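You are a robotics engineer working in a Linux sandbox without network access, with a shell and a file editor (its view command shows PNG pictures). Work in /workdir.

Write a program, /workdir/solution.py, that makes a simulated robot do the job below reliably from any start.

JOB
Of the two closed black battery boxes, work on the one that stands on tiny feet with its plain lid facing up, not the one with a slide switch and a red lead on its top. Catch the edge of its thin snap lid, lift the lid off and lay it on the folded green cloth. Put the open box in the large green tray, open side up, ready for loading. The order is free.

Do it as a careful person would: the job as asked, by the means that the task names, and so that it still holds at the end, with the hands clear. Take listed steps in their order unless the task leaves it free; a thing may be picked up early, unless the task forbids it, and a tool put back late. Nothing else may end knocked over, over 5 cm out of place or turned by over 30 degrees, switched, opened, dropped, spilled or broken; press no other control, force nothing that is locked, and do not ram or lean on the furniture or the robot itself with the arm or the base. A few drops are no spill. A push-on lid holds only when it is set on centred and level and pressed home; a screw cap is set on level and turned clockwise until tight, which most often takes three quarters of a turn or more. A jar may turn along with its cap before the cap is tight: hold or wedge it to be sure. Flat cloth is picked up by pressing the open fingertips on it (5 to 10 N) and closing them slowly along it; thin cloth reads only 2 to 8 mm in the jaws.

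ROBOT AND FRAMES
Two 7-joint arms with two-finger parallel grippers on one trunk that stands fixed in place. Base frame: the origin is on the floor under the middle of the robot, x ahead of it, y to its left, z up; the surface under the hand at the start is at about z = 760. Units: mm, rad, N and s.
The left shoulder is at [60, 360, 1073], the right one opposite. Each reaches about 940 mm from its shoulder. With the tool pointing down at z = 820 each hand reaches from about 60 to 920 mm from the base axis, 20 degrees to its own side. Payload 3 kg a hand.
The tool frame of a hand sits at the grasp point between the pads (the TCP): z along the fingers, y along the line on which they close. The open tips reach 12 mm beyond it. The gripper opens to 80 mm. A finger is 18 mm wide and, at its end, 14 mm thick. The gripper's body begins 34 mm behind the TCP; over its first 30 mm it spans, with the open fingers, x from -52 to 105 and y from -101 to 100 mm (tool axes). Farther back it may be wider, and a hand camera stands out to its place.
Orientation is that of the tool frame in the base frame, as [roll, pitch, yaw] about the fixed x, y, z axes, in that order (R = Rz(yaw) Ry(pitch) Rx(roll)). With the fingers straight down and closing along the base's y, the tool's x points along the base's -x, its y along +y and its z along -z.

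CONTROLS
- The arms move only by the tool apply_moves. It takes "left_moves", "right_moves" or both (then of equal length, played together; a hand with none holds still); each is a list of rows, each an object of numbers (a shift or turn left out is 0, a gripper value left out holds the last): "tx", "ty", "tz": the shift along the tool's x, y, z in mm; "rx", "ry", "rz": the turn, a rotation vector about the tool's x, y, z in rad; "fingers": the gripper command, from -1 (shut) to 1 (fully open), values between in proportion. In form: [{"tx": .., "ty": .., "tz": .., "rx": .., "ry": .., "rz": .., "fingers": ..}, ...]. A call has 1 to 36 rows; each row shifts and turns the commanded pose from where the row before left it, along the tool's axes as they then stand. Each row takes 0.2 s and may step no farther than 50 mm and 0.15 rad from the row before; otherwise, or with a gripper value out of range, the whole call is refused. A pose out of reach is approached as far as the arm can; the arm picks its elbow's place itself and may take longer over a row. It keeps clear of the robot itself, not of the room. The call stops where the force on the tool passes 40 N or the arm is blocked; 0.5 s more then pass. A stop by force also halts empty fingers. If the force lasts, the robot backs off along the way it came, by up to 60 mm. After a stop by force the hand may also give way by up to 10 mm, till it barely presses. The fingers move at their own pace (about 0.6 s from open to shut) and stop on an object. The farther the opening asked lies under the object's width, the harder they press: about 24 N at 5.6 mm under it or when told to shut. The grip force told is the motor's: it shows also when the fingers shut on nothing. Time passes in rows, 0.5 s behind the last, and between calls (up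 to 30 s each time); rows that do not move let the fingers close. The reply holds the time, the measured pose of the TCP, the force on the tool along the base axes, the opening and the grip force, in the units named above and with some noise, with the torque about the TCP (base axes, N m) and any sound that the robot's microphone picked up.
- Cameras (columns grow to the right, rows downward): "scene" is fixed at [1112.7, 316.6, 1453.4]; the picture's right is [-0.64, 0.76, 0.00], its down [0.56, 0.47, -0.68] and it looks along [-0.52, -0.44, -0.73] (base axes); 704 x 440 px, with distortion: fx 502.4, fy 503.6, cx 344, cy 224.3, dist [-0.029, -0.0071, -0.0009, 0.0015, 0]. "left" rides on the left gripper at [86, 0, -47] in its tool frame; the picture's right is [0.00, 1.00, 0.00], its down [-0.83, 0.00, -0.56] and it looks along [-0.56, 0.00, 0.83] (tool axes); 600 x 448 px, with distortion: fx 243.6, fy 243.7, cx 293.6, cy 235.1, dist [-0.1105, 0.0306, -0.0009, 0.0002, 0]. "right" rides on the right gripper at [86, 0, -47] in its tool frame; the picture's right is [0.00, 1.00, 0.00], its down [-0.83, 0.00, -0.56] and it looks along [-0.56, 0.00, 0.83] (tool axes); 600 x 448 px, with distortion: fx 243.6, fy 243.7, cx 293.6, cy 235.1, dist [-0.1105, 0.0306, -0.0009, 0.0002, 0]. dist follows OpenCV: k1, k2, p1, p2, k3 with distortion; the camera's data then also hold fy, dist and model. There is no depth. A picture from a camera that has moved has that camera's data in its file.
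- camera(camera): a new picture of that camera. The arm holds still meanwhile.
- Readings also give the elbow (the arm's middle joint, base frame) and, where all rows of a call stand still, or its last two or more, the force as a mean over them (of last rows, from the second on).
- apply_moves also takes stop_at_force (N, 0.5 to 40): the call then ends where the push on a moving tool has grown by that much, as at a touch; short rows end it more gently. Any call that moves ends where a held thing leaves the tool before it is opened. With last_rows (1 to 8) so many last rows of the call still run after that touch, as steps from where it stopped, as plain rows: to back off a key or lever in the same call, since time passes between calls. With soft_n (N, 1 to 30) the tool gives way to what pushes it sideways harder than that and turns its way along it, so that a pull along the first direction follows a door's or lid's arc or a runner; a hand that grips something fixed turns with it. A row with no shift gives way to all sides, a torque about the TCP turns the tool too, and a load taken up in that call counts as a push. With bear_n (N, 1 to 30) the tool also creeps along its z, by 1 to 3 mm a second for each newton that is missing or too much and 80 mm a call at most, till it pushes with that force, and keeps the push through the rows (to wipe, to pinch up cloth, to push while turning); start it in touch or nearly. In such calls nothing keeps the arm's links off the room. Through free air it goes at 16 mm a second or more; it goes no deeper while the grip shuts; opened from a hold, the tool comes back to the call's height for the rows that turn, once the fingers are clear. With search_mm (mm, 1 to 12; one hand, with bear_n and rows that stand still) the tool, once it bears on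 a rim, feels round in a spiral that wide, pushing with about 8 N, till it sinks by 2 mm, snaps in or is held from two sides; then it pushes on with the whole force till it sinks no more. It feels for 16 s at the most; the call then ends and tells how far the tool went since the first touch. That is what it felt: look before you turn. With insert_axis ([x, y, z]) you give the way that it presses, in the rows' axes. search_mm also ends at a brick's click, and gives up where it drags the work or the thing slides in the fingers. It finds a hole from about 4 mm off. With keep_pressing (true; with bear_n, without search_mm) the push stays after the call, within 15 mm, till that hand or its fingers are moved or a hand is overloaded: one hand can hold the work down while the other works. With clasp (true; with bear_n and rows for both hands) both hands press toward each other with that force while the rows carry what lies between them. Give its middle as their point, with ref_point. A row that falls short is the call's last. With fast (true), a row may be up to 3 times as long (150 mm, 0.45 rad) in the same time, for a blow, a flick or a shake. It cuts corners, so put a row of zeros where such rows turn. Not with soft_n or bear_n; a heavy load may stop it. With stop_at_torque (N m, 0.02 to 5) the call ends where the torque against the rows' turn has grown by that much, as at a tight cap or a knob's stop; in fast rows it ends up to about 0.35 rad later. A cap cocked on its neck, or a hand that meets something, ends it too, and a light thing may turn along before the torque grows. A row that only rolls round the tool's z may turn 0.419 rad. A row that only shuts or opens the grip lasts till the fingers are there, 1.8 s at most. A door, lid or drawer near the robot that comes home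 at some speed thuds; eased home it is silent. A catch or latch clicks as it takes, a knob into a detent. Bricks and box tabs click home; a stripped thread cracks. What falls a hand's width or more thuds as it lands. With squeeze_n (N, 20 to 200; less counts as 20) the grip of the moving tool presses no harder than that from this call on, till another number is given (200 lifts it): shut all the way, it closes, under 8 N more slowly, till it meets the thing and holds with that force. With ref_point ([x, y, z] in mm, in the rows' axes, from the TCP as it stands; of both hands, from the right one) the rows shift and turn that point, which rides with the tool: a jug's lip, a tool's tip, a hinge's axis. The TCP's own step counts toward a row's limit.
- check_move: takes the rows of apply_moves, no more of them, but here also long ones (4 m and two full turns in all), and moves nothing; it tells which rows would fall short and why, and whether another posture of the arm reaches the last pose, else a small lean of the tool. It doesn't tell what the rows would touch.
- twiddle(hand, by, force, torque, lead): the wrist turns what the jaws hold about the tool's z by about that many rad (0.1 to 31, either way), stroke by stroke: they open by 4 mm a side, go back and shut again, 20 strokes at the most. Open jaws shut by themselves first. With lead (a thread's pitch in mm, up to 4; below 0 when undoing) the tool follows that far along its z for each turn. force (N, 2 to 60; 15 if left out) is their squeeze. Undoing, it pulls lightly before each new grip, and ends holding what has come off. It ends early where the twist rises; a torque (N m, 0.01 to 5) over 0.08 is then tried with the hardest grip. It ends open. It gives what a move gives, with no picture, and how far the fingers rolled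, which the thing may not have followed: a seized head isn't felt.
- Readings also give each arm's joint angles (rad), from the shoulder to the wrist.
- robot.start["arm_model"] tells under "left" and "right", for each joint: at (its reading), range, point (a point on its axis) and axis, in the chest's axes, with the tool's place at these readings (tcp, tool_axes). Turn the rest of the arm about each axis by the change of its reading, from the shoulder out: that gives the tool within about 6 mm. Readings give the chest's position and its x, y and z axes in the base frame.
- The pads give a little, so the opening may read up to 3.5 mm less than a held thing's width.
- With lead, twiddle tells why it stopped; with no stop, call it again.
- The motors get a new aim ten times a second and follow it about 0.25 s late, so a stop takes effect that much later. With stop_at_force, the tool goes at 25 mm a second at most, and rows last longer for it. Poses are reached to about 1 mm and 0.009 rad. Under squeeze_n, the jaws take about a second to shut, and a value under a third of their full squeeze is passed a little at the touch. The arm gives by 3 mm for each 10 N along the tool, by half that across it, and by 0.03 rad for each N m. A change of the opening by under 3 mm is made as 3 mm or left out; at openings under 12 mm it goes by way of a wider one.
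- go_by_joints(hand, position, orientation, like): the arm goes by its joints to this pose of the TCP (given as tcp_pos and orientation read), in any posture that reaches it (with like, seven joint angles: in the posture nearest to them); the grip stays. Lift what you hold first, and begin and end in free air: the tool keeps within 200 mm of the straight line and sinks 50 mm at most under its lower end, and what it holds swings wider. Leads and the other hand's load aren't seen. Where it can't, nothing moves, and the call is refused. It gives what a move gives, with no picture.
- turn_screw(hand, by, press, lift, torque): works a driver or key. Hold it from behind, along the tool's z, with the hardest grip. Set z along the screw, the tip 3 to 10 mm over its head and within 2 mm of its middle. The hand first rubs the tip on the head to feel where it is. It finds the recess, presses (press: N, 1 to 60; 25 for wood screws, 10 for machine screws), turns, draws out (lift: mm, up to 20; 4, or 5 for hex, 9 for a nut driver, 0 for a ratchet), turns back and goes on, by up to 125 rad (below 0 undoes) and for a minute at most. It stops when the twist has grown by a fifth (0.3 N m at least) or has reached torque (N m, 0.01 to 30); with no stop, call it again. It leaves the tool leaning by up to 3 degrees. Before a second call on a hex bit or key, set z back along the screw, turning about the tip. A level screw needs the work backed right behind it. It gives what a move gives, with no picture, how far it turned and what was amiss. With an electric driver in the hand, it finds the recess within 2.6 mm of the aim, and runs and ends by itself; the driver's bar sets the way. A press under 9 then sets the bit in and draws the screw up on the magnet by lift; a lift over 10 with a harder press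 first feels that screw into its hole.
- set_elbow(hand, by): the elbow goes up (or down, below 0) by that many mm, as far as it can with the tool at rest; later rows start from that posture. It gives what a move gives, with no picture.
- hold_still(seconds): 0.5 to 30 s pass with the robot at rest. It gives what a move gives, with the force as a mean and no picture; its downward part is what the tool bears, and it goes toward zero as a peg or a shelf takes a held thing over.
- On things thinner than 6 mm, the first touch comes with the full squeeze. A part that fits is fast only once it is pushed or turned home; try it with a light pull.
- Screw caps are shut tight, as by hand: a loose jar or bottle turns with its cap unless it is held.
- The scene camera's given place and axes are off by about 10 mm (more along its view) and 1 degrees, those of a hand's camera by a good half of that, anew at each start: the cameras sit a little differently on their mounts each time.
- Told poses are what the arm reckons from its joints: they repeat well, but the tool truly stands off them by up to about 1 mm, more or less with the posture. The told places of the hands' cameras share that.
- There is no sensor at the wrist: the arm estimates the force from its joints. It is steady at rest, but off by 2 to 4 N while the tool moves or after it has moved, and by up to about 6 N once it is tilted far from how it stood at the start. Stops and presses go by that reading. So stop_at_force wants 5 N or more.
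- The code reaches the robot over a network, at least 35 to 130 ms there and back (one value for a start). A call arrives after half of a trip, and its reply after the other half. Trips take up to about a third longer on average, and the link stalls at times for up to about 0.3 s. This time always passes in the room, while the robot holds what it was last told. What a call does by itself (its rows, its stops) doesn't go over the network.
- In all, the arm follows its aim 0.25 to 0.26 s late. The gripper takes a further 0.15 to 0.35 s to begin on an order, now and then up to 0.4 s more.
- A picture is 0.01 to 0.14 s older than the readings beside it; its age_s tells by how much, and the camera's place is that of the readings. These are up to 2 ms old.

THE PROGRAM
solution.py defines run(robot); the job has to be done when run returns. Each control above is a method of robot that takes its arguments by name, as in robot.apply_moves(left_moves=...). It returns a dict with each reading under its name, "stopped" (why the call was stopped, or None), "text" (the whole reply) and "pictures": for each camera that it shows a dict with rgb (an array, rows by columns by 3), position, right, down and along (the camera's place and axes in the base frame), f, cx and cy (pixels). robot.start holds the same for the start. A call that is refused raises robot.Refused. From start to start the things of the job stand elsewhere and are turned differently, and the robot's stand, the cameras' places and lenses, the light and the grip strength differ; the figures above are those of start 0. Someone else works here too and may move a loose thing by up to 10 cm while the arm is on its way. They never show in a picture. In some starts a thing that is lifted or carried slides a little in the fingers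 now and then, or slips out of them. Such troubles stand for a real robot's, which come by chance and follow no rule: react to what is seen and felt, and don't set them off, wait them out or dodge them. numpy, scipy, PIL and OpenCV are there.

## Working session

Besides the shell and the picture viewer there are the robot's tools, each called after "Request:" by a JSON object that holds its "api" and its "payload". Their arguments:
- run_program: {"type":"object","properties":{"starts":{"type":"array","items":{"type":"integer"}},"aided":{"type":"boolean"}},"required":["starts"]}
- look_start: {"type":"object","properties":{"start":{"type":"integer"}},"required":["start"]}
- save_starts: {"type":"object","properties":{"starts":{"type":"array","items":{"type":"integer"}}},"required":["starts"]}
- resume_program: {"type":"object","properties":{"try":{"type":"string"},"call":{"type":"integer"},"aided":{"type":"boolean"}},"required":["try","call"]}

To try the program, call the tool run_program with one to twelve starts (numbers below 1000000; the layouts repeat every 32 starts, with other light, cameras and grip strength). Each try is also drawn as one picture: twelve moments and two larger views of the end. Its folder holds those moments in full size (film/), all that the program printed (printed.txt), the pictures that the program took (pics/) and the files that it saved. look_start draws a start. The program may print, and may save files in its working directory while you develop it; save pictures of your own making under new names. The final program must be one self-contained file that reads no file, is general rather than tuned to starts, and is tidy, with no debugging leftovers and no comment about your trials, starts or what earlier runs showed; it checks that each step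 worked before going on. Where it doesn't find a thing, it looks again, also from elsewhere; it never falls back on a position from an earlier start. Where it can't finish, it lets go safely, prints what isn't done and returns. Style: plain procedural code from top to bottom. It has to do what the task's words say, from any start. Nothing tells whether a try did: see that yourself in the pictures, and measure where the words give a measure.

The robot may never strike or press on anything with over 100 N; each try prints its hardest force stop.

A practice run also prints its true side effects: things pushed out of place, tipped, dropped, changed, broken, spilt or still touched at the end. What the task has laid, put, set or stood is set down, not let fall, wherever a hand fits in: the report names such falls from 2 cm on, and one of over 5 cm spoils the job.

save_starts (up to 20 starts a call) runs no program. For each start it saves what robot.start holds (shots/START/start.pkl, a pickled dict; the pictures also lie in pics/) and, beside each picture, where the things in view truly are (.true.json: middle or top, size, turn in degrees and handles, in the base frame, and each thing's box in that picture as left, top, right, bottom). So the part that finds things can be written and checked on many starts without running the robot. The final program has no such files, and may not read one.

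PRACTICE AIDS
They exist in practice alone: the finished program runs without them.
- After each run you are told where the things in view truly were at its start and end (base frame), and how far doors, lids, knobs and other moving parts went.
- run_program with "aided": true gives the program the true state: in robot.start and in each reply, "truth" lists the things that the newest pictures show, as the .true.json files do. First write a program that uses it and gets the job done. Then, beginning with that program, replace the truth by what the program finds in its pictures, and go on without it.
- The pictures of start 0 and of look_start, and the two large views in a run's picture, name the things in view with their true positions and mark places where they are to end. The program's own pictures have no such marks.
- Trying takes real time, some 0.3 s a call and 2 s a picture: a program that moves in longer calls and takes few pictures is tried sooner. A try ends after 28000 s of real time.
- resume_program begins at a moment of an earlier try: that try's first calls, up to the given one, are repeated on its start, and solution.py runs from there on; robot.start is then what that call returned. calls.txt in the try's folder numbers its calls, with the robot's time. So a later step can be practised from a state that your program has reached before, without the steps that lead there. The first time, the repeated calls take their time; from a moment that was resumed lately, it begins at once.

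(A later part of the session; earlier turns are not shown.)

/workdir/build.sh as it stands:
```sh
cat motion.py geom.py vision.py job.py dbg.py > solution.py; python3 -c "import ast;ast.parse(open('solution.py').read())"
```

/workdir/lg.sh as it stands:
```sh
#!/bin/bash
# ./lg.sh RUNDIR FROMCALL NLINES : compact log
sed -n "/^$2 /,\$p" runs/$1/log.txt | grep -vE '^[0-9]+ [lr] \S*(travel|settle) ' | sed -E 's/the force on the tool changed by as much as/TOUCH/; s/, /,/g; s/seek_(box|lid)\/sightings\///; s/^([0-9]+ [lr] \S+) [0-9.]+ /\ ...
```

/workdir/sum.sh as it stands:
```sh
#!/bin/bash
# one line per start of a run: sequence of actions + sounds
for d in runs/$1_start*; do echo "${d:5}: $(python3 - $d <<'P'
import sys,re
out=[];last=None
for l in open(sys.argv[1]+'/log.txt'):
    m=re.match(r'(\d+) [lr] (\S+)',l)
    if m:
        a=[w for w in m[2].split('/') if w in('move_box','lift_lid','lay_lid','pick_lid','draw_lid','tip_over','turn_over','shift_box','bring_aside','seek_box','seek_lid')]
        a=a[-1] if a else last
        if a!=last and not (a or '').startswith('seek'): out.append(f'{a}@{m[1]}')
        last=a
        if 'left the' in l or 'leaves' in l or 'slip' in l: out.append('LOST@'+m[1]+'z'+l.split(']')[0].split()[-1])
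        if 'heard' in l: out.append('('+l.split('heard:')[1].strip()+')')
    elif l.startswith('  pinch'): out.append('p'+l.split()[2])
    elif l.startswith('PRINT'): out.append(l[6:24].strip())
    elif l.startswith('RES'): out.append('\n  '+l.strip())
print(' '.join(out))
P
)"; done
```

Request:
{"api": "resume_program", "payload": {"try": "031_start31", "call": 79, "aided": true}}

```text
start 31: the program ran to its end; ended at 272 s after 83 calls; force stops 0; side effects: none; picture: runs/047_start31/film.png
truly, at the start (base frame, mm): footed battery box middle [814.0, 173.0, 770.0], turned -94.0 degrees; folded cleaning cloth middle [646.0, -319.0, 770.0], turned 94.0 degrees; kit tray top [583.0, -90.0, 763.0], turned -90.0 degrees; purple nine volt battery middle [697.0, 266.0, 769.0], turned -89.0 degrees; red battery lead middle [715.0, 202.0, 771.0]; alkaline battery middle [698.0, 289.0, 768.0], turned 3.0 degrees; barrel plug middle [700.0, 153.0, 766.0], turned 107.0 degrees; black battery lead middle [717.0, 204.0, 770.0]; kit tray middle [583.0, -90.0, 775.0], turned -90.0 degrees; alkaline battery middle [698.0, 303.0, 768.0], turned 3.0 degrees; red jumper wire middle [665.0, 362.0, 762.0]; flat battery box lid middle [739.0, 227.0, 762.0], turned 86.0 degrees; nine volt holder middle [734.0, 175.0, 771.0], turned -99.0 degrees; red jumper wire middle [679.0, 364.0, 762.0]; flat battery box middle [739.0, 227.0, 771.0], turned 86.0 degrees; black holder lead middle [744.0, 144.0, 764.0]
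truly, at the end (base frame, mm): footed battery box middle [577.0, -42.0, 771.0], turned 165.0 degrees; folded cleaning cloth middle [646.0, -319.0, 770.0], turned 94.0 degrees; kit tray top [574.0, -91.0, 763.0], turned -89.0 degrees; propeller middle [508.0, -516.0, 804.0], turned to 0.0 degrees (shut 0.0, open 360.0); motor module middle [500.0, -510.0, 780.0], turned -90.0 degrees; lamp module middle [600.0, -510.0, 775.0], turned -90.0 degrees; red jumper wire middle [665.0, 362.0, 762.0]; red jumper wire middle [679.0, 364.0, 762.0]; black jumper wire middle [670.0, 403.0, 762.0]; alkaline battery middle [698.0, 303.0, 768.0], turned 3.0 degrees; alkaline battery middle [698.0, 289.0, 768.0], turned 3.0 degrees; purple nine volt battery middle [697.0, 266.0, 769.0], turned -89.0 degrees; orange jumper wire middle [686.0, 404.0, 762.0]; green jumper wire middle [692.0, 408.0, 762.0]; white jumper wire middle [698.0, 403.0, 762.0]; blue jumper wire middle [705.0, 408.0, 762.0]
truly, parts that move: red button cap slides from 0 (shut) to 0 (open) mm: -0 at the start, -0 to -0 on the way, -0 at the end; green button cap slides from 0 (shut) to 0 (open) mm: -0 at the start, -0 to -0 on the way, -0 at the end; blue button cap slides from 0 (shut) to 0 (open) mm: -0 at the start, -0 to -0 on the way, -0 at the end; white button cap slides from 0 (shut) to 0 (open) mm: -0 at the start, -0 to -0 on the way, -0 at the end; propeller turns from 0 (shut) to 360 (open) degrees: 0 at the start, 0 to 0 on the way, 0 at the end; yellow button cap slides from 0 (shut) to 0 (open) mm: -0 at the start, -0 to -0 on the way, -0 at the end
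Done: the lid lies on the cloth
Done: the open box stands in the tray
```

```bash
cd /workdir && ./lg.sh 047_start31 1 80; ./sum.sh 047
```

```text
1 r prepare [639.6,-319.0,835.4] [3.136,0.0,-1.574] [-0.1,0.5,-1.8] g 0.0 1.9 
3 r inspect (box[577,-43,771],-176,0) (lid[616,-142,763],-5,180)
 thing plain [ 617.3 -141.4 764.4] [85.3 -1.5 -0.7] 1.0 0.02 0.021 0.07
 thing hollow [578.3 -42.7 779.5] [93.5 -0.6 -2.1] 0.99 0.08 0.231 0.3
7 r view (box[577,-43,771],-176,0) (lid[616,-142,763],-5,180)
9 r inspect (box[577,-43,771],-176,0) (lid[616,-142,763],-5,180)
 thing hollow [579.1 -43. 774.2] [ 94.3 -10.6 -0.8] 0.93 0.08 0.239 0.43
 thing plain [ 617.4 -141.8 763.5] [85.5 -2.2 -2. ] 0.83 0.02 0.022 0.08
13 r view (box[577,-43,771],-176,0) (lid[616,-142,763],-5,180)
 plan -26.4 [ 617.4 -141.8 763.5] 265 32
 draw [ 622.5 -141.8 763.5] 180 35 35
15 r pick_lid/draw_lid/come_down_on/lower [623.5,-141.4,785.2] [-3.044,0.004,-1.572] [0.0,-0.8,-1.0] g 2.0 0.1 
16 r pick_lid/draw_lid/come_down_on/lower [622.9,-141.2,777.9] [-3.046,0.004,-1.572] [0.0,0.1,0.2] g 2.0 0.0 TOUCH 
17 r pick_lid/draw_lid [605.4,-141.7,779.2] [-3.046,0.004,-1.571] [0.3,-0.7,4.1] g 37.3 0.1 
18 r pick_lid/draw_lid/rise [604.5,-141.0,833.2] [-3.044,0.004,-1.571] [-2.3,0.0,-1.9] g 38.0 0.0 
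20 r inspect (box[560,-42,771],-161,0) (lid[590,-142,763],-5,180)
 thing plain [ 590.6 -142.1 764.1] [85.8 -1.5 -0.2] 0.94 0.02 0.02 0.07
 thing hollow [560.7 -41.9 779.5] [108.5 -0.4 -1.8] 0.89 0.07 0.237 0.35
24 r view (box[560,-42,771],-161,0) (lid[590,-142,763],-5,180)
26 r inspect (box[560,-42,771],-161,0) (lid[590,-142,763],-5,180)
 thing hollow [560.9 -41.6 779.3] [108.2 -0.6 -0.3] 0.91 0.07 0.21 0.65
 thing plain [ 590.9 -140.9 763.2] [84.8 2.4 -0.3] 0.85 0.02 0.023 0.07
30 r view (box[560,-42,771],-161,0) (lid[590,-142,763],-5,180)
 plan -0.1 [ 589.6 -155.1 763.8] 265 32
32 r pick_lid/come_down_on/lower [589.2,-155.0,787.0] [3.138,-0.005,-1.665] [-1.3,1.1,-0.2] g 41.9 0.1 
33 r pick_lid/come_down_on/lower [590.0,-155.0,774.6] [3.14,-0.004,-1.665] [-0.8,0.9,-0.1] g 41.9 0.0 TOUCH 
34 r pick_lid/fingers [589.7,-154.9,774.6] [3.14,-0.004,-1.665] [-1.2,0.7,-0.9] g 32.0 18.1 
 picked -1.2 32.0
35 r pick_lid [589.4,-154.3,814.9] [3.141,0.004,-1.658] [-1.4,1.3,-2.0] g 32.0 18.1 
36 r lay_lid/carry [640.2,-320.4,814.8] [3.141,0.004,-1.658] [-1.1,0.6,-1.6] g 32.0 18.3 
37 r lay_lid/carry (box[559,-42,771],-161,0) (lid[641,-307,804],-5,180)
38 r lay_lid/set_down/lower [640.2,-320.3,802.7] [3.141,0.004,-1.658] [-0.7,-0.1,-1.4] g 32.0 18.2 
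39 r lay_lid/set_down/lower [640.2,-320.3,792.7] [3.141,0.002,-1.658] [-1.6,-0.5,0.1] g 32.0 18.2 TOUCH 
40 r lay_lid/set_down/let_go/fingers [640.3,-320.4,792.7] [3.141,0.004,-1.658] [-1.6,-0.6,-0.1] g 42.1 0.0 
41 r lay_lid/set_down/let_go/rise [639.9,-320.1,835.1] [3.141,0.004,-1.658] [-0.2,-0.7,-1.7] g 42.1 0.1 
43 r inspect (box[559,-42,771],-161,0) (lid[641,-307,781],-5,180)
 thing hollow [560.3 -41.7 779.5] [109.1 -1. -2.6] 0.99 0.07 0.264 0.37
47 r view (box[559,-42,771],-161,0) (lid[641,-307,781],-5,180)
49 r inspect (box[559,-42,771],-161,0) (lid[641,-307,781],-5,180)
 thing plain [ 642.3 -306.9 781.7] [85.5 -1. -2.9] 1.0 0.03 0.034 0.37
53 r view (box[559,-42,771],-161,0) (lid[641,-307,781],-5,180)
55 r move_box/hover (box[559,-42,771],-161,0)
 hover [559.1 -41.8 779.4] [108.6 -0.9 -2.6] 0.88
56 r move_box [553.1,-22.9,809.4] [-3.142,0.0,-1.241] [0.3,-0.7,-1.1] g 42.1 0.0 
57 r move_box [553.2,-22.7,781.4] [3.142,0.0,-1.251] [-0.1,-0.2,-0.4] g 42.1 0.0 
58 r move_box/fingers [553.2,-22.7,781.4] [3.142,-0.002,-1.251] [-0.1,-0.1,-0.2] g 32.2 22.9 
59 r move_box [552.9,-22.4,820.4] [3.14,0.018,-1.252] [0.2,-0.7,-1.2] g 32.2 23.3 
60 r move_box/stand_in_tray [552.5,-23.0,931.3] [-3.14,0.017,-1.244] [0.0,1.0,-1.9] g 32.2 23.1 
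61 r move_box/stand_in_tray/carry [602.4,-107.1,930.0] [-3.138,0.017,-1.833] [0.3,0.6,-0.9] g 32.2 23.0 
62 r move_box/stand_in_tray/carry (box[597,-127,920],165,2) (lid[641,-307,781],-5,180)
63 r move_box/stand_in_tray [603.0,-106.7,835.3] [3.138,0.024,-1.833] [0.3,0.9,-0.9] g 32.2 22.7 
64 r move_box/stand_in_tray [582.6,-22.9,802.4] [3.142,0.018,-1.833] [-1.4,0.1,-1.6] g 32.2 22.9 
65 r move_box/set_down/lower [582.4,-22.8,790.5] [3.142,0.018,-1.833] [-1.1,0.2,-0.6] g 32.2 22.6 
66 r move_box/set_down/lower [582.3,-22.8,785.1] [3.142,0.008,-1.834] [-1.8,0.0,0.0] g 32.2 22.7 TOUCH 
67 r move_box/set_down/lower [582.4,-22.7,784.7] [3.142,0.008,-1.834] [-1.7,0.4,-0.3] g 32.2 23.2 TOUCH 
68 r move_box/set_down/let_go/fingers [582.4,-22.7,784.7] [3.142,0.008,-1.834] [-1.8,0.2,-0.2] g 42.3 0.0 
69 r move_box/set_down/let_go/rise [582.2,-23.4,835.1] [-3.141,0.017,-1.835] [-0.8,-0.5,-0.7] g 42.3 0.1 
71 r inspect (box[577,-42,771],165,0) (lid[641,-307,781],-5,180)
 thing hollow [578.5 -41.2 778.6] [74.9 0.7 -2.9] 0.95 0.06 0.222 0.34
75 r view (box[577,-42,771],165,0) (lid[641,-307,781],-5,180)
77 r inspect (box[577,-42,771],165,0) (lid[641,-307,781],-5,180)
 thing plain [ 642.5 -306.9 781.3] [85.3 -0.7 -2.9] 1.0 0.03 0.032 0.29
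81 r view (box[577,-42,771],165,0) (lid[641,-307,781],-5,180)
82 l rest [540.1,329.7,999.5] [-3.138,-0.436,-0.071] [-2.4,-1.5,-1.0] g 42.7 0.0 
83 r rest [499.2,-499.7,999.4] [-3.136,-0.167,3.136] [-2.1,0.4,-1.3] g 42.3 0.0 
PRINT Done: the lid lies on the cloth
PRINT Done: the open box stands in the tray
047_start31: draw_lid@14 pick_lid@31 lay_lid@36 move_box@54 Done: the lid lies Done: the open box
```

View /workdir/runs/047_start31/film.png

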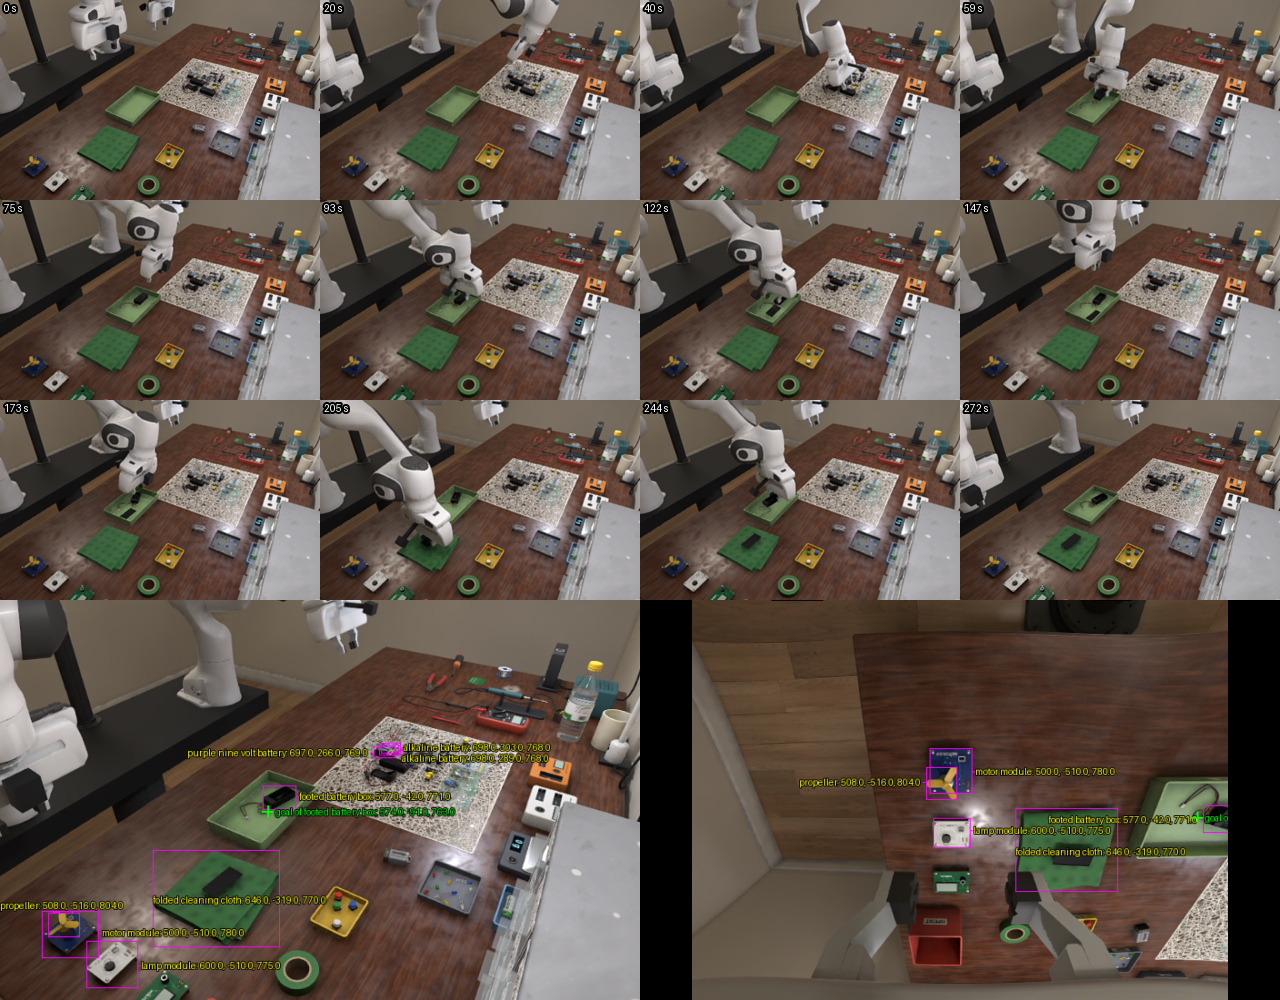

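```bash
cd /workdir && ./build.sh
```

```text
(no output)
```

Request:
{"api": "run_program", "payload": {"starts": [96,97,98,99,100,101,102,103,104,105], "aided": true}}

```text
start 96: the program ran to its end; ended at 1113 s after 630 calls; force stops 0; side effects: box a tipped; picture: runs/048_start96/film.png
truly, at the start (base frame, mm): footed battery box middle [864.0, 123.0, 770.0], turned -94.0 degrees; folded cleaning cloth middle [658.0, -371.0, 770.0], turned -149.0 degrees; kit tray top [716.0, -119.0, 762.0], turned 2.0 degrees; pliers middle [693.0, 758.0, 768.0], turned -85.0 degrees; kit tray middle [716.0, -119.0, 774.0], turned 2.0 degrees; black probe lead middle [749.0, 590.0, 766.0]; propeller middle [558.0, -566.0, 804.0], turned to 0.0 degrees (shut 0.0, open 360.0); motor module middle [550.0, -560.0, 780.0], turned -90.0 degrees; cross screwdriver middle [720.0, 960.0, 775.0], turned -82.0 degrees; red probe lead middle [749.0, 529.0, 766.0]; lamp module middle [650.0, -560.0, 775.0], turned -90.0 degrees; black probe middle [832.0, 622.0, 765.0], turned -90.0 degrees; practice board middle [820.0, 880.0, 762.0], turned -90.0 degrees; red button cap middle [873.0, -273.0, 773.0], slid to -0.0 (shut 0.0, open 0.0)
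truly, at the end (base frame, mm): footed battery box middle [598.0, 55.0, 776.0], turned -139.0 degrees; folded cleaning cloth middle [658.0, -371.0, 770.0], turned -149.0 degrees; kit tray top [716.0, -119.0, 762.0], turned 2.0 degrees; propeller middle [558.0, -566.0, 804.0], turned to 0.0 degrees (shut 0.0, open 360.0); motor module middle [550.0, -560.0, 780.0], turned -90.0 degrees; lamp module middle [650.0, -560.0, 775.0], turned -90.0 degrees; red jumper pin middle [700.0, 371.0, 763.0], turned 106.0 degrees; red jumper pin middle [702.0, 277.0, 763.0], turned 162.0 degrees; red jumper wire middle [715.0, 312.0, 762.0]; black jumper wire middle [720.0, 353.0, 762.0]; black jumper pin middle [713.0, 397.0, 763.0], turned 99.0 degrees; black jumper pin middle [730.0, 310.0, 763.0], turned -73.0 degrees; red jumper pin middle [716.0, 251.0, 763.0], turned -80.0 degrees; red jumper wire middle [729.0, 314.0, 762.0]; red jumper pin middle [726.0, 378.0, 763.0], turned 97.0 degrees; orange jumper wire middle [736.0, 354.0, 762.0]
truly, parts that move: propeller turns from 0 (shut) to 360 (open) degrees: 0 at the start, 0 to 0 on the way, 0 at the end; red button cap slides from 0 (shut) to 0 (open) mm: -0 at the start, -0 to -0 on the way, -0 at the end; green button cap slides from 0 (shut) to 0 (open) mm: -0 at the start, -0 to -0 on the way, -0 at the end; blue button cap slides from 0 (shut) to 0 (open) mm: -0 at the start, -0 to -0 on the way, -0 at the end; white button cap slides from 0 (shut) to 0 (open) mm: -0 at the start, -0 to -0 on the way, -0 at the end; yellow button cap slides from 0 (shut) to 0 (open) mm: -0 at the start, -0 to -0 on the way, -0 at the end; flat battery box switch slides from -3 (shut) to 0 (open) mm: -0 at the start, -0 to -0 on the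 way, -0 at the end; gas sensor trimmer turns from -120 (shut) to 120 (open) degrees: -0 at the start, -0 to -0 on the way, -0 at the end
NOT done: the lid lies on the cloth
NOT done: the open box stands in the tray

start 97: the program ran to its end; ended at 127 s after 76 calls; force stops 0; side effects: none; picture: runs/048_start97/film.png
truly, at the start (base frame, mm): footed battery box middle [814.0, 123.0, 770.0], turned -94.0 degrees; folded cleaning cloth middle [651.0, -384.0, 770.0], turned 9.0 degrees; kit tray top [688.0, -105.0, 763.0], turned -3.0 degrees; kit tray middle [688.0, -105.0, 775.0], turned -3.0 degrees; red button cap middle [823.0, -273.0, 773.0], slid to -0.0 (shut 0.0, open 0.0); green button cap middle [831.0, -293.0, 773.0], slid to -0.0 (shut 0.0, open 0.0); push button middle [831.0, -293.0, 765.0], turned -40.0 degrees; purple nine volt battery middle [697.0, 216.0, 769.0], turned -89.0 degrees; blue button cap middle [853.0, -278.0, 773.0], slid to -0.0 (shut 0.0, open 0.0); buttons tray middle [840.0, -300.0, 767.0], turned -90.0 degrees; alkaline battery middle [698.0, 239.0, 768.0], turned 3.0 degrees; push button middle [853.0, -278.0, 765.0], turned -115.0 degrees; alkaline battery middle [698.0, 253.0, 768.0], turned 3.0 degrees; red jumper wire middle [665.0, 312.0, 762.0]; red battery lead middle [715.0, 152.0, 771.0]; white button cap middle [848.0, -325.0, 773.0], slid to -0.0 (shut 0.0, open 0.0)
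truly, at the end (base frame, mm): footed battery box middle [641.0, -94.0, 771.0], turned -110.0 degrees; folded cleaning cloth middle [651.0, -384.0, 770.0], turned 9.0 degrees; kit tray top [688.0, -105.0, 763.0], turned -3.0 degrees; propeller middle [508.0, -566.0, 804.0], turned to 0.0 degrees (shut 0.0, open 360.0); motor module middle [500.0, -560.0, 780.0], turned -90.0 degrees; lamp module middle [600.0, -560.0, 775.0], turned -90.0 degrees; red jumper wire middle [665.0, 312.0, 762.0]; red jumper pin middle [652.0, 277.0, 763.0], turned 162.0 degrees; black jumper pin middle [680.0, 310.0, 763.0], turned -73.0 degrees; red jumper wire middle [679.0, 314.0, 762.0]; red jumper pin middle [666.0, 251.0, 763.0], turned -80.0 degrees; orange jumper pin middle [687.0, 306.0, 763.0], turned -91.0 degrees; green jumper pin middle [692.0, 312.0, 763.0], turned -82.0 degrees; white jumper pin middle [698.0, 306.0, 763.0], turned -79.0 degrees; blue jumper pin middle [701.0, 312.0, 763.0], turned -77.0 degrees; alkaline battery middle [698.0, 253.0, 768.0], turned 3.0 degrees
truly, parts that move: red button cap slides from 0 (shut) to 0 (open) mm: -0 at the start, -0 to -0 on the way, -0 at the end; green button cap slides from 0 (shut) to 0 (open) mm: -0 at the start, -0 to -0 on the way, -0 at the end; blue button cap slides from 0 (shut) to 0 (open) mm: -0 at the start, -0 to -0 on the way, -0 at the end; white button cap slides from 0 (shut) to 0 (open) mm: -0 at the start, -0 to -0 on the way, -0 at the end; propeller turns from 0 (shut) to 360 (open) degrees: 0 at the start, 0 to 0 on the way, 0 at the end; yellow button cap slides from 0 (shut) to 0 (open) mm: -0 at the start, -0 to -0 on the way, -0 at the end; flat battery box switch slides from -3 (shut) to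 0 (open) mm: -0 at the start, -0 to -0 on the way, -0 at the end
Done: the lid lies on the cloth
Done: the open box stands in the tray

start 98: the program ran to its end; ended at 567 s after 386 calls; force stops 0; side effects: none; picture: runs/048_start98/film.png
truly, at the start (base frame, mm): footed battery box middle [814.0, 123.0, 770.0], turned -94.0 degrees; folded cleaning cloth middle [627.0, -398.0, 770.0], turned 166.0 degrees; kit tray top [583.0, -140.0, 763.0], turned -90.0 degrees; kit tray middle [583.0, -140.0, 775.0], turned -90.0 degrees; red jumper wire middle [665.0, 312.0, 762.0]; red jumper wire middle [679.0, 314.0, 762.0]; alkaline battery middle [698.0, 253.0, 768.0], turned 3.0 degrees; alkaline battery middle [698.0, 239.0, 768.0], turned 3.0 degrees; black jumper wire middle [670.0, 353.0, 762.0]; purple nine volt battery middle [697.0, 216.0, 769.0], turned -89.0 degrees; orange jumper wire middle [686.0, 354.0, 762.0]; green jumper wire middle [692.0, 358.0, 762.0]; white jumper wire middle [698.0, 354.0, 762.0]; blue jumper wire middle [705.0, 358.0, 762.0]; yellow jumper wire middle [711.0, 349.0, 762.0]; red battery lead middle [715.0, 152.0, 771.0]
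truly, at the end (base frame, mm): footed battery box middle [579.0, -95.0, 772.0], turned 178.0 degrees; folded cleaning cloth middle [627.0, -398.0, 770.0], turned 166.0 degrees; kit tray top [582.0, -141.0, 763.0], turned -90.0 degrees; propeller middle [508.0, -566.0, 804.0], turned to 0.0 degrees (shut 0.0, open 360.0); motor module middle [500.0, -560.0, 780.0], turned -90.0 degrees; lamp module middle [600.0, -560.0, 775.0], turned -90.0 degrees; red jumper wire middle [664.0, 312.0, 762.0]; footed battery box lid middle [628.0, -403.0, 781.0], turned -3.0 degrees; black jumper wire middle [669.0, 354.0, 762.0]; black jumper pin middle [663.0, 397.0, 763.0], turned 99.0 degrees; black jumper pin middle [679.0, 311.0, 763.0], turned -73.0 degrees; red jumper wire middle [679.0, 315.0, 762.0]; red jumper pin middle [676.0, 379.0, 763.0], turned 97.0 degrees; red jumper pin middle [666.0, 251.0, 763.0], turned -79.0 degrees; orange jumper pin middle [687.0, 306.0, 763.0], turned -91.0 degrees; orange jumper wire middle [686.0, 354.0, 762.0]
truly, parts that move: red button cap slides from 0 (shut) to 0 (open) mm: -0 at the start, -0 to -0 on the way, -0 at the end; green button cap slides from 0 (shut) to 0 (open) mm: -0 at the start, -0 to -0 on the way, -0 at the end; blue button cap slides from 0 (shut) to 0 (open) mm: -0 at the start, -0 to -0 on the way, -0 at the end; propeller turns from 0 (shut) to 360 (open) degrees: 0 at the start, 0 to 0 on the way, 0 at the end; yellow button cap slides from 0 (shut) to 0 (open) mm: -0 at the start, -0 to -0 on the way, -0 at the end; flat battery box switch slides from -3 (shut) to 0 (open) mm: -0 at the start, -0 to -0 on the way, -0 at the end; white button cap slides from 0 (shut) to 0 (open) mm: -0 at the start, -0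 to -0 on the way, -0 at the end; gas sensor trimmer turns from -120 (shut) to 120 (open) degrees: 0 at the start, 0 to 0 on the way, 0 at the end
Done: the lid lies on the cloth
Done: the open box stands in the tray

start 99: the program ran to its end; ended at 126 s after 82 calls; force stops 0; side effects: none; picture: runs/048_start99/film.png
truly, at the start (base frame, mm): footed battery box middle [814.0, 123.0, 770.0], turned -94.0 degrees; folded cleaning cloth middle [614.0, -336.0, 770.0], turned -121.0 degrees; kit tray top [651.0, -131.0, 762.0], turned -176.0 degrees; alkaline battery middle [698.0, 253.0, 768.0], turned 3.0 degrees; alkaline battery middle [698.0, 239.0, 768.0], turned 3.0 degrees; purple nine volt battery middle [697.0, 216.0, 769.0], turned -89.0 degrees; red jumper wire middle [665.0, 312.0, 762.0]; red jumper wire middle [679.0, 314.0, 762.0]; black jumper wire middle [670.0, 353.0, 762.0]; microphone board middle [747.0, 251.0, 766.0], turned -90.0 degrees; orange jumper wire middle [686.0, 354.0, 762.0]; red battery lead middle [715.0, 152.0, 771.0]; black battery lead middle [717.0, 154.0, 770.0]; white jumper wire middle [698.0, 353.0, 762.0]; green jumper wire middle [692.0, 358.0, 762.0]; yellow jumper wire middle [711.0, 348.0, 762.0]
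truly, at the end (base frame, mm): footed battery box middle [605.0, -125.0, 771.0], turned -97.0 degrees; folded cleaning cloth middle [614.0, -336.0, 770.0], turned -121.0 degrees; kit tray top [651.0, -131.0, 762.0], turned -176.0 degrees; propeller middle [508.0, -566.0, 804.0], turned to 0.0 degrees (shut 0.0, open 360.0); motor module middle [500.0, -560.0, 780.0], turned -90.0 degrees; lamp module middle [600.0, -560.0, 775.0], turned -90.0 degrees; red jumper wire middle [665.0, 312.0, 762.0]; red jumper pin middle [652.0, 277.0, 763.0], turned 162.0 degrees; red jumper wire middle [679.0, 314.0, 762.0]; red jumper pin middle [666.0, 251.0, 763.0], turned -80.0 degrees; alkaline battery middle [698.0, 253.0, 768.0], turned 3.0 degrees; yellow jumper wire middle [711.0, 348.0, 762.0]; alkaline battery middle [698.0, 239.0, 768.0], turned 3.0 degrees; footed battery box lid middle [617.0, -336.0, 781.0], turned -97.0 degrees; purple nine volt battery middle [697.0, 216.0, 769.0], turned -89.0 degrees; voltmeter module middle [700.0, -560.0, 771.0], turned -90.0 degrees
truly, parts that move: red button cap slides from 0 (shut) to 0 (open) mm: -0 at the start, -0 to -0 on the way, -0 at the end; green button cap slides from 0 (shut) to 0 (open) mm: -0 at the start, -0 to -0 on the way, -0 at the end; propeller turns from 0 (shut) to 360 (open) degrees: 0 at the start, 0 to 0 on the way, 0 at the end; yellow button cap slides from 0 (shut) to 0 (open) mm: -0 at the start, -0 to -0 on the way, -0 at the end; flat battery box switch slides from -3 (shut) to 0 (open) mm: -0 at the start, -0 to -0 on the way, -0 at the end; blue button cap slides from 0 (shut) to 0 (open) mm: -0 at the start, -0 to -0 on the way, -0 at the end; white button cap slides from 0 (shut) to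 0 (open) mm: -0 at the start, -0 to -0 on the way, -0 at the end
Done: the lid lies on the cloth
Done: the open box stands in the tray

start 100: the program ran to its end; ended at 118 s after 75 calls; force stops 0; side effects: none; picture: runs/048_start100/film.png
truly, at the start (base frame, mm): footed battery box middle [764.0, 123.0, 770.0], turned -94.0 degrees; folded cleaning cloth middle [551.0, -387.0, 770.0], turned -177.0 degrees; kit tray top [551.0, -156.0, 762.0], turned 173.0 degrees; kit tray middle [551.0, -156.0, 774.0], turned 173.0 degrees; purple nine volt battery middle [647.0, 216.0, 769.0], turned -89.0 degrees; alkaline battery middle [648.0, 239.0, 768.0], turned 3.0 degrees; red battery lead middle [665.0, 152.0, 771.0]; alkaline battery middle [648.0, 253.0, 768.0], turned 3.0 degrees; black battery lead middle [667.0, 154.0, 770.0]; barrel plug middle [650.0, 103.0, 766.0], turned 123.0 degrees; red jumper wire middle [615.0, 312.0, 762.0]; flat battery box middle [689.0, 177.0, 771.0], turned 86.0 degrees; flat battery box lid middle [689.0, 177.0, 762.0], turned 86.0 degrees; black jumper pin middle [630.0, 310.0, 763.0], turned -73.0 degrees; red jumper wire middle [629.0, 314.0, 762.0]; orange jumper pin middle [637.0, 306.0, 763.0], turned -91.0 degrees
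truly, at the end (base frame, mm): footed battery box middle [502.0, -147.0, 771.0], turned -107.0 degrees; folded cleaning cloth middle [551.0, -387.0, 770.0], turned -177.0 degrees; kit tray top [551.0, -157.0, 762.0], turned 173.0 degrees; propeller middle [458.0, -566.0, 804.0], turned to 0.0 degrees (shut 0.0, open 360.0); motor module middle [450.0, -560.0, 780.0], turned -90.0 degrees; lamp module middle [550.0, -560.0, 775.0], turned -90.0 degrees; red jumper pin middle [600.0, 371.0, 763.0], turned 106.0 degrees; red jumper wire middle [615.0, 312.0, 762.0]; black jumper wire middle [620.0, 353.0, 762.0]; black jumper pin middle [630.0, 310.0, 763.0], turned -73.0 degrees; red jumper wire middle [629.0, 314.0, 762.0]; black jumper pin middle [613.0, 397.0, 763.0], turned 99.0 degrees; red jumper pin middle [626.0, 378.0, 763.0], turned 97.0 degrees; orange jumper pin middle [637.0, 306.0, 763.0], turned -91.0 degrees; orange jumper wire middle [636.0, 354.0, 762.0]; green jumper pin middle [642.0, 312.0, 763.0], turned -82.0 degrees
truly, parts that move: red button cap slides from 0 (shut) to 0 (open) mm: -0 at the start, -0 to -0 on the way, -0 at the end; green button cap slides from 0 (shut) to 0 (open) mm: -0 at the start, -0 to -0 on the way, -0 at the end; blue button cap slides from 0 (shut) to 0 (open) mm: -0 at the start, -0 to -0 on the way, -0 at the end; white button cap slides from 0 (shut) to 0 (open) mm: -0 at the start, -0 to -0 on the way, -0 at the end; propeller turns from 0 (shut) to 360 (open) degrees: 0 at the start, 0 to 0 on the way, 0 at the end; yellow button cap slides from 0 (shut) to 0 (open) mm: -0 at the start, -0 to -0 on the way, -0 at the end; flat battery box switch slides from -3 (shut) to 0 (open) mm: -0 at the start, -0 to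 -0 on the way, -0 at the end
Done: the lid lies on the cloth
Done: the open box stands in the tray

start 101: the program ran to its end; ended at 132 s after 82 calls; force stops 0; side effects: none; picture: runs/048_start101/film.png
truly, at the start (base frame, mm): footed battery box middle [864.0, 123.0, 770.0], turned -94.0 degrees; folded cleaning cloth middle [704.0, -371.0, 770.0], turned -55.0 degrees; kit tray top [660.0, -160.0, 762.0], turned -171.0 degrees; red jumper wire middle [715.0, 312.0, 762.0]; purple nine volt battery middle [747.0, 216.0, 769.0], turned -89.0 degrees; alkaline battery middle [748.0, 253.0, 768.0], turned 3.0 degrees; red jumper wire middle [729.0, 314.0, 762.0]; alkaline battery middle [748.0, 239.0, 768.0], turned 3.0 degrees; black jumper wire middle [720.0, 353.0, 762.0]; orange jumper wire middle [736.0, 354.0, 762.0]; green jumper wire middle [742.0, 358.0, 762.0]; white jumper wire middle [748.0, 354.0, 762.0]; red battery lead middle [765.0, 152.0, 771.0]; black battery lead middle [767.0, 154.0, 770.0]; blue jumper wire middle [755.0, 358.0, 762.0]; yellow jumper wire middle [761.0, 349.0, 762.0]
truly, at the end (base frame, mm): footed battery box middle [612.0, -165.0, 771.0], turned -98.0 degrees; folded cleaning cloth middle [704.0, -371.0, 770.0], turned -55.0 degrees; kit tray top [660.0, -160.0, 762.0], turned -171.0 degrees; propeller middle [558.0, -566.0, 804.0], turned to 0.0 degrees (shut 0.0, open 360.0); motor module middle [550.0, -560.0, 780.0], turned -90.0 degrees; lamp module middle [650.0, -560.0, 775.0], turned -90.0 degrees; red jumper wire middle [715.0, 312.0, 762.0]; black jumper wire middle [720.0, 353.0, 762.0]; red jumper wire middle [729.0, 314.0, 762.0]; orange jumper wire middle [736.0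, 354.0, 762.0]; green jumper wire middle [742.0, 358.0, 762.0]; orange jumper pin middle [734.0, 401.0, 763.0], turned 94.0 degrees; white jumper wire middle [748.0, 354.0, 762.0]; alkaline battery middle [748.0, 253.0, 768.0], turned 3.0 degrees; blue jumper wire middle [755.0, 358.0, 762.0]; green jumper pin middle [747.0, 404.0, 763.0], turned 81.0 degrees
truly, parts that move: red button cap slides from 0 (shut) to 0 (open) mm: -0 at the start, -0 to -0 on the way, -0 at the end; green button cap slides from 0 (shut) to 0 (open) mm: -0 at the start, -0 to -0 on the way, -0 at the end; blue button cap slides from 0 (shut) to 0 (open) mm: -0 at the start, -0 to -0 on the way, -0 at the end; propeller turns from 0 (shut) to 360 (open) degrees: 0 at the start, 0 to 0 on the way, 0 at the end; yellow button cap slides from 0 (shut) to 0 (open) mm: -0 at the start, -0 to -0 on the way, -0 at the end; flat battery box switch slides from -3 (shut) to 0 (open) mm: -0 at the start, -0 to -0 on the way, -0 at the end; microphone board trimmer turns from -120 (shut) to 120 (open) degrees: -0 at the start, -0 to -0 on the way, -0 at the end; white button cap slides from 0 (shut) to 0 (open) mm: -0 at the start, -0 to -0 on the way, -0 at the end
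Done: the lid lies on the cloth
Done: the open box stands in the tray

start 102: the program ran to its end; ended at 126 s after 77 calls; force stops 0; side effects: none; picture: runs/048_start102/film.png
truly, at the start (base frame, mm): footed battery box middle [864.0, 173.0, 770.0], turned -94.0 degrees; folded cleaning cloth middle [633.0, -305.0, 770.0], turned 68.0 degrees; kit tray top [709.0, -86.0, 762.0], turned 166.0 degrees; kit tray middle [709.0, -86.0, 774.0], turned 166.0 degrees; pliers middle [693.0, 808.0, 768.0], turned -85.0 degrees; propeller middle [558.0, -516.0, 804.0], turned to 0.0 degrees (shut 0.0, open 360.0); motor module middle [550.0, -510.0, 780.0], turned -90.0 degrees; black probe lead middle [749.0, 640.0, 766.0]; lamp module middle [650.0, -510.0, 775.0], turned -90.0 degrees; red button cap middle [873.0, -223.0, 773.0], slid to -0.0 (shut 0.0, open 0.0); red probe lead middle [749.0, 579.0, 766.0]; green button cap middle [881.0, -243.0, 773.0], slid to -0.0 (shut 0.0, open 0.0); buttons tray middle [890.0, -250.0, 767.0], turned -90.0 degrees; blue button cap middle [903.0, -228.0, 773.0], slid to -0.0 (shut 0.0, open 0.0); white button cap middle [898.0, -275.0, 773.0], slid to -0.0 (shut 0.0, open 0.0); cross screwdriver middle [720.0, 1010.0, 775.0], turned -82.0 degrees
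truly, at the end (base frame, mm): footed battery box middle [662.0, -70.0, 771.0], turned -121.0 degrees; folded cleaning cloth middle [633.0, -305.0, 770.0], turned 68.0 degrees; kit tray top [709.0, -86.0, 762.0], turned 166.0 degrees; propeller middle [558.0, -516.0, 804.0], turned to 0.0 degrees (shut 0.0, open 360.0); motor module middle [550.0, -510.0, 780.0], turned -90.0 degrees; lamp module middle [650.0, -510.0, 775.0], turned -90.0 degrees; red jumper pin middle [702.0, 327.0, 763.0], turned 162.0 degrees; red jumper wire middle [715.0, 362.0, 762.0]; red jumper wire middle [729.0, 364.0, 762.0]; black jumper wire middle [720.0, 403.0, 762.0]; alkaline battery middle [748.0, 303.0, 768.0], turned 3.0 degrees; alkaline battery middle [748.0, 289.0, 768.0], turned 3.0 degrees; purple nine volt battery middle [747.0, 266.0, 769.0], turned -89.0 degrees; orange jumper wire middle [736.0, 404.0, 762.0]; blue jumper pin middle [751.0, 362.0, 763.0], turned -77.0 degrees; green jumper wire middle [742.0, 408.0, 762.0]
truly, parts that move: propeller turns from 0 (shut) to 360 (open) degrees: 0 at the start, 0 to 0 on the way, 0 at the end; red button cap slides from 0 (shut) to 0 (open) mm: -0 at the start, -0 to -0 on the way, -0 at the end; green button cap slides from 0 (shut) to 0 (open) mm: -0 at the start, -0 to -0 on the way, -0 at the end; blue button cap slides from 0 (shut) to 0 (open) mm: -0 at the start, -0 to -0 on the way, -0 at the end; white button cap slides from 0 (shut) to 0 (open) mm: -0 at the start, -0 to -0 on the way, -0 at the end; yellow button cap slides from 0 (shut) to 0 (open) mm: -0 at the start, -0 to -0 on the way, -0 at the end; flat battery box switch slides from -3 (shut) to 0 (open) mm: -0 at the start, -0 to -0 on the way, -0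 at the end
Done: the lid lies on the cloth
Done: the open box stands in the tray

start 103: the program ran to its end; ended at 230 s after 143 calls; force stops 0; side effects: box a was dropped, not set down; footed battery box was let fall 13 cm into its place; picture: runs/048_start103/film.png
truly, at the start (base frame, mm): footed battery box middle [814.0, 173.0, 770.0], turned -94.0 degrees; folded cleaning cloth middle [601.0, -346.0, 770.0], turned -113.0 degrees; kit tray top [583.0, -90.0, 763.0], turned -90.0 degrees; purple nine volt battery middle [697.0, 266.0, 769.0], turned -89.0 degrees; kit tray middle [583.0, -90.0, 775.0], turned -90.0 degrees; red battery lead middle [715.0, 202.0, 771.0]; black battery lead middle [717.0, 204.0, 770.0]; alkaline battery middle [698.0, 289.0, 768.0], turned 3.0 degrees; alkaline battery middle [698.0, 303.0, 768.0], turned 3.0 degrees; barrel plug middle [700.0, 153.0, 766.0], turned 107.0 degrees; flat battery box middle [739.0, 227.0, 771.0], turned 86.0 degrees; flat battery box lid middle [739.0, 227.0, 762.0], turned 86.0 degrees; nine volt holder middle [734.0, 175.0, 771.0], turned -99.0 degrees; red jumper wire middle [665.0, 362.0, 762.0]; red jumper wire middle [679.0, 364.0, 762.0]; gas sensor middle [770.0, 252.0, 769.0], turned -92.0 degrees
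truly, at the end (base frame, mm): footed battery box middle [584.0, -41.0, 772.0], turned -16.0 degrees; folded cleaning cloth middle [601.0, -346.0, 770.0], turned -113.0 degrees; kit tray top [579.0, -88.0, 763.0], turned -90.0 degrees; propeller middle [508.0, -516.0, 804.0], turned to 0.0 degrees (shut 0.0, open 360.0); motor module middle [500.0, -510.0, 780.0], turned -90.0 degrees; lamp module middle [600.0, -510.0, 775.0], turned -90.0 degrees; red jumper pin middle [652.0, 327.0, 763.0], turned 162.0 degrees; red jumper pin middle [666.0, 301.0, 763.0], turned -80.0 degrees; red jumper wire middle [665.0, 362.0, 762.0]; black jumper pin middle [680.0, 360.0, 763.0], turned -73.0 degrees; red jumper wire middle [679.0, 364.0, 762.0]; black jumper wire middle [670.0, 403.0, 762.0]; orange jumper pin middle [687.0, 356.0, 763.0], turned -91.0 degrees; alkaline battery middle [698.0, 303.0, 768.0], turned 3.0 degrees; alkaline battery middle [698.0, 289.0, 768.0], turned 3.0 degrees; green jumper pin middle [692.0, 362.0, 763.0], turned -82.0 degrees
truly, parts that move: red button cap slides from 0 (shut) to 0 (open) mm: -0 at the start, -0 to -0 on the way, -0 at the end; propeller turns from 0 (shut) to 360 (open) degrees: 0 at the start, 0 to 0 on the way, 0 at the end; yellow button cap slides from 0 (shut) to 0 (open) mm: -0 at the start, -0 to -0 on the way, -0 at the end; flat battery box switch slides from -3 (shut) to 0 (open) mm: -0 at the start, -0 to -0 on the way, -0 at the end; green button cap slides from 0 (shut) to 0 (open) mm: -0 at the start, -0 to -0 on the way, -0 at the end; blue button cap slides from 0 (shut) to 0 (open) mm: -0 at the start, -0 to -0 on the way, -0 at the end; white button cap slides from 0 (shut) to 0 (open) mm: -0 at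 the start, -0 to -0 on the way, -0 at the end
Done: the lid lies on the cloth
Done: the open box stands in the tray

start 104: the program ran to its end; ended at 130 s after 82 calls; force stops 0; side effects: none; picture: runs/048_start104/film.png
truly, at the start (base frame, mm): footed battery box middle [764.0, 123.0, 770.0], turned -94.0 degrees; folded cleaning cloth middle [612.0, -357.0, 770.0], turned -75.0 degrees; kit tray top [563.0, -99.0, 763.0], turned 177.0 degrees; red jumper pin middle [602.0, 277.0, 763.0], turned 162.0 degrees; red jumper wire middle [615.0, 312.0, 762.0]; purple nine volt battery middle [647.0, 216.0, 769.0], turned -89.0 degrees; alkaline battery middle [648.0, 253.0, 768.0], turned 3.0 degrees; alkaline battery middle [648.0, 239.0, 768.0], turned 3.0 degrees; red jumper wire middle [629.0, 314.0, 762.0]; black jumper wire middle [620.0, 353.0, 762.0]; red battery lead middle [665.0, 152.0, 771.0]; orange jumper wire middle [636.0, 354.0, 762.0]; black battery lead middle [667.0, 154.0, 770.0]; green jumper wire middle [642.0, 358.0, 762.0]; white jumper wire middle [648.0, 353.0, 762.0]; kit tray middle [563.0, -99.0, 775.0], turned 177.0 degrees
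truly, at the end (base frame, mm): footed battery box middle [517.0, -90.0, 771.0], turned -107.0 degrees; folded cleaning cloth middle [612.0, -357.0, 770.0], turned -75.0 degrees; kit tray top [563.0, -99.0, 763.0], turned 177.0 degrees; propeller middle [458.0, -566.0, 804.0], turned to 0.0 degrees (shut 0.0, open 360.0); motor module middle [450.0, -560.0, 780.0], turned -90.0 degrees; lamp module middle [550.0, -560.0, 775.0], turned -90.0 degrees; red jumper wire middle [615.0, 312.0, 762.0]; red jumper pin middle [602.0, 277.0, 763.0], turned 162.0 degrees; black jumper pin middle [630.0, 310.0, 763.0], turned -73.0 degrees; red jumper wire middle [629.0, 314.0, 762.0]; orange jumper pin middle [637.0, 306.0, 763.0], turned -91.0 degrees; green jumper pin middle [642.0, 312.0, 763.0], turned -82.0 degrees; red jumper pin middle [616.0, 251.0, 763.0], turned -80.0 degrees; white jumper pin middle [648.0, 306.0, 763.0], turned -79.0 degrees; blue jumper pin middle [651.0, 312.0, 763.0], turned -77.0 degrees; alkaline battery middle [648.0, 253.0, 768.0], turned 3.0 degrees
truly, parts that move: red button cap slides from 0 (shut) to 0 (open) mm: -0 at the start, -0 to -0 on the way, -0 at the end; green button cap slides from 0 (shut) to 0 (open) mm: -0 at the start, -0 to -0 on the way, -0 at the end; blue button cap slides from 0 (shut) to 0 (open) mm: -0 at the start, -0 to -0 on the way, -0 at the end; propeller turns from 0 (shut) to 360 (open) degrees: 0 at the start, 0 to 0 on the way, 0 at the end; yellow button cap slides from 0 (shut) to 0 (open) mm: -0 at the start, -0 to -0 on the way, -0 at the end; flat battery box switch slides from -3 (shut) to 0 (open) mm: -0 at the start, -0 to -0 on the way, -0 at the end; white button cap slides from 0 (shut)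 to 0 (open) mm: -0 at the start, -0 to -0 on the way, -0 at the end
Done: the lid lies on the cloth
Done: the open box stands in the tray

start 105: the program ran to its end; ended at 122 s after 77 calls; force stops 0; side effects: none; picture: runs/048_start105/film.png
truly, at the start (base frame, mm): footed battery box middle [864.0, 173.0, 770.0], turned -94.0 degrees; folded cleaning cloth middle [689.0, -334.0, 770.0], turned -67.0 degrees; kit tray top [648.0, -88.0, 763.0], turned -154.0 degrees; red jumper wire middle [715.0, 362.0, 762.0]; black jumper wire middle [720.0, 403.0, 762.0]; red jumper wire middle [729.0, 364.0, 762.0]; alkaline battery middle [748.0, 303.0, 768.0], turned 3.0 degrees; orange jumper wire middle [736.0, 404.0, 762.0]; alkaline battery middle [748.0, 289.0, 768.0], turned 3.0 degrees; purple nine volt battery middle [747.0, 266.0, 769.0], turned -89.0 degrees; green jumper wire middle [742.0, 408.0, 762.0]; white jumper wire middle [748.0, 403.0, 762.0]; blue jumper wire middle [755.0, 408.0, 762.0]; yellow jumper wire middle [761.0, 398.0, 762.0]; kit tray middle [648.0, -88.0, 775.0], turned -154.0 degrees; red battery lead middle [765.0, 202.0, 771.0]
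truly, at the end (base frame, mm): footed battery box middle [604.0, -105.0, 771.0], turned -89.0 degrees; folded cleaning cloth middle [689.0, -334.0, 770.0], turned -67.0 degrees; kit tray top [648.0, -88.0, 763.0], turned -154.0 degrees; propeller middle [558.0, -516.0, 804.0], turned to 0.0 degrees (shut 0.0, open 360.0); motor module middle [550.0, -510.0, 780.0], turned -90.0 degrees; lamp module middle [650.0, -510.0, 775.0], turned -90.0 degrees; red jumper wire middle [729.0, 364.0, 762.0]; alkaline battery middle [748.0, 303.0, 768.0], turned 3.0 degrees; alkaline battery middle [748.0, 289.0, 768.0], turned 3.0 degrees; purple nine volt battery middle [747.0, 266.0, 769.0], turned -89.0 degrees; yellow jumper wire middle [761.0, 398.0, 762.0]; footed battery box lid middle [689.0, -333.0, 781.0], turned -89.0 degrees; voltmeter module middle [750.0, -510.0, 771.0], turned -90.0 degrees; red battery lead middle [765.0, 202.0, 771.0]; black battery lead middle [767.0, 204.0, 770.0]; microphone board middle [797.0, 300.0, 766.0], turned -90.0 degrees
truly, parts that move: red button cap slides from 0 (shut) to 0 (open) mm: -0 at the start, -0 to -0 on the way, -0 at the end; propeller turns from 0 (shut) to 360 (open) degrees: 0 at the start, 0 to 0 on the way, 0 at the end; yellow button cap slides from 0 (shut) to 0 (open) mm: -0 at the start, -0 to -0 on the way, -0 at the end; flat battery box switch slides from -3 (shut) to 0 (open) mm: -0 at the start, -0 to -0 on the way, -0 at the end; green button cap slides from 0 (shut) to 0 (open) mm: -0 at the start, -0 to -0 on the way, -0 at the end; blue button cap slides from 0 (shut) to 0 (open) mm: -0 at the start, -0 to -0 on the way, -0 at the end; white button cap slides from 0 (shut) to 0 (open) mm: -0 at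 the start, -0 to -0 on the way, -0 at the end
Done: the lid lies on the cloth
Done: the open box stands in the tray
```

```bash
cd /workdir; ./sum.sh 048 | cut -c1-1500
```

```text
048_start100: move_box@22 lift_lid@45 (pop) p2.1 lay_lid@60 LOST@60z830.7 Done: the lid lies Done: the open box
048_start101: move_box@22 lift_lid@45 p2.1 (pop) p1.9 lay_lid@63 Done: the lid lies Done: the open box
048_start102: move_box@22 lift_lid@45 (pop) p2.1 lay_lid@58 Done: the lid lies Done: the open box
048_start103: move_box@22 (pop) (thud) pick_lid@71 lay_lid@76 LOST@76z814.5 pick_lid@90 lay_lid@95 move_box@114 Done: the lid lies Done: the open box
048_start104: move_box@22 (pop) (snap) lift_lid@45 (pop) p2.1 lay_lid@63 Done: the lid lies Done: the open box
048_start105: move_box@22 (pop) (snap) lift_lid@45 (pop) p2.1 lay_lid@58 Done: the lid lies Done: the open box
048_start96: move_box@29 LOST@34z821.6 move_box@40 move_box@68 bring_aside@82 move_box@83 move_box@91 bring_aside@104 move_box@105 move_box@120 bring_aside@134 move_box@135 move_box@150 bring_aside@164 move_box@165 move_box@180 bring_aside@194 move_box@195 move_box@203 bring_aside@216 move_box@217 move_box@225 bring_aside@238 move_box@239 move_box@247 bring_aside@260 move_box@261 move_box@276 bring_aside@290 move_box@291 move_box@306 bring_aside@320 move_box@321 move_box@336 bring_aside@350 move_box@351 move_box@366 bring_aside@380 move_box@381 move_box@389 bring_aside@402 move_box@403 move_box@418 bring_aside@432 move_box@433 move_box@441 bring_aside@454 move_box@455 move_box@463 bring_aside@476 move_box@477 move_box@485 bring_aside@498 move_box@499 move_box@507 bring_aside@520 move_box@521 move_box@529 bring_aside@542 move_box@543 move_box@551 bring_aside@564 move_box@565 move_box@580 bring_aside@594 move_box@595 move_box@610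 bring_aside@624 move_box@625 NOT done: the lid NOT done: the open
048_start97: move_box@22 lift_lid@45 (pop) p2.1 lay_lid@58 LOST@61z794.6 Done: the lid lies Done: the open box
048_start98: move_box@22 (pop) LOST@28z821.1 move_box@34 pick_lid@84 draw_lid@88 move_box@98 move_box@166 move_box@231 LOST@236z821.5 move_box@320 pick_lid@362 lay_lid@367 Done: the lid lies Done: the open box
048_start99: move_box@22 lift_lid@45 (pop) p2.1 lay_lid@63 Done: the lid lies Done: the open box
```

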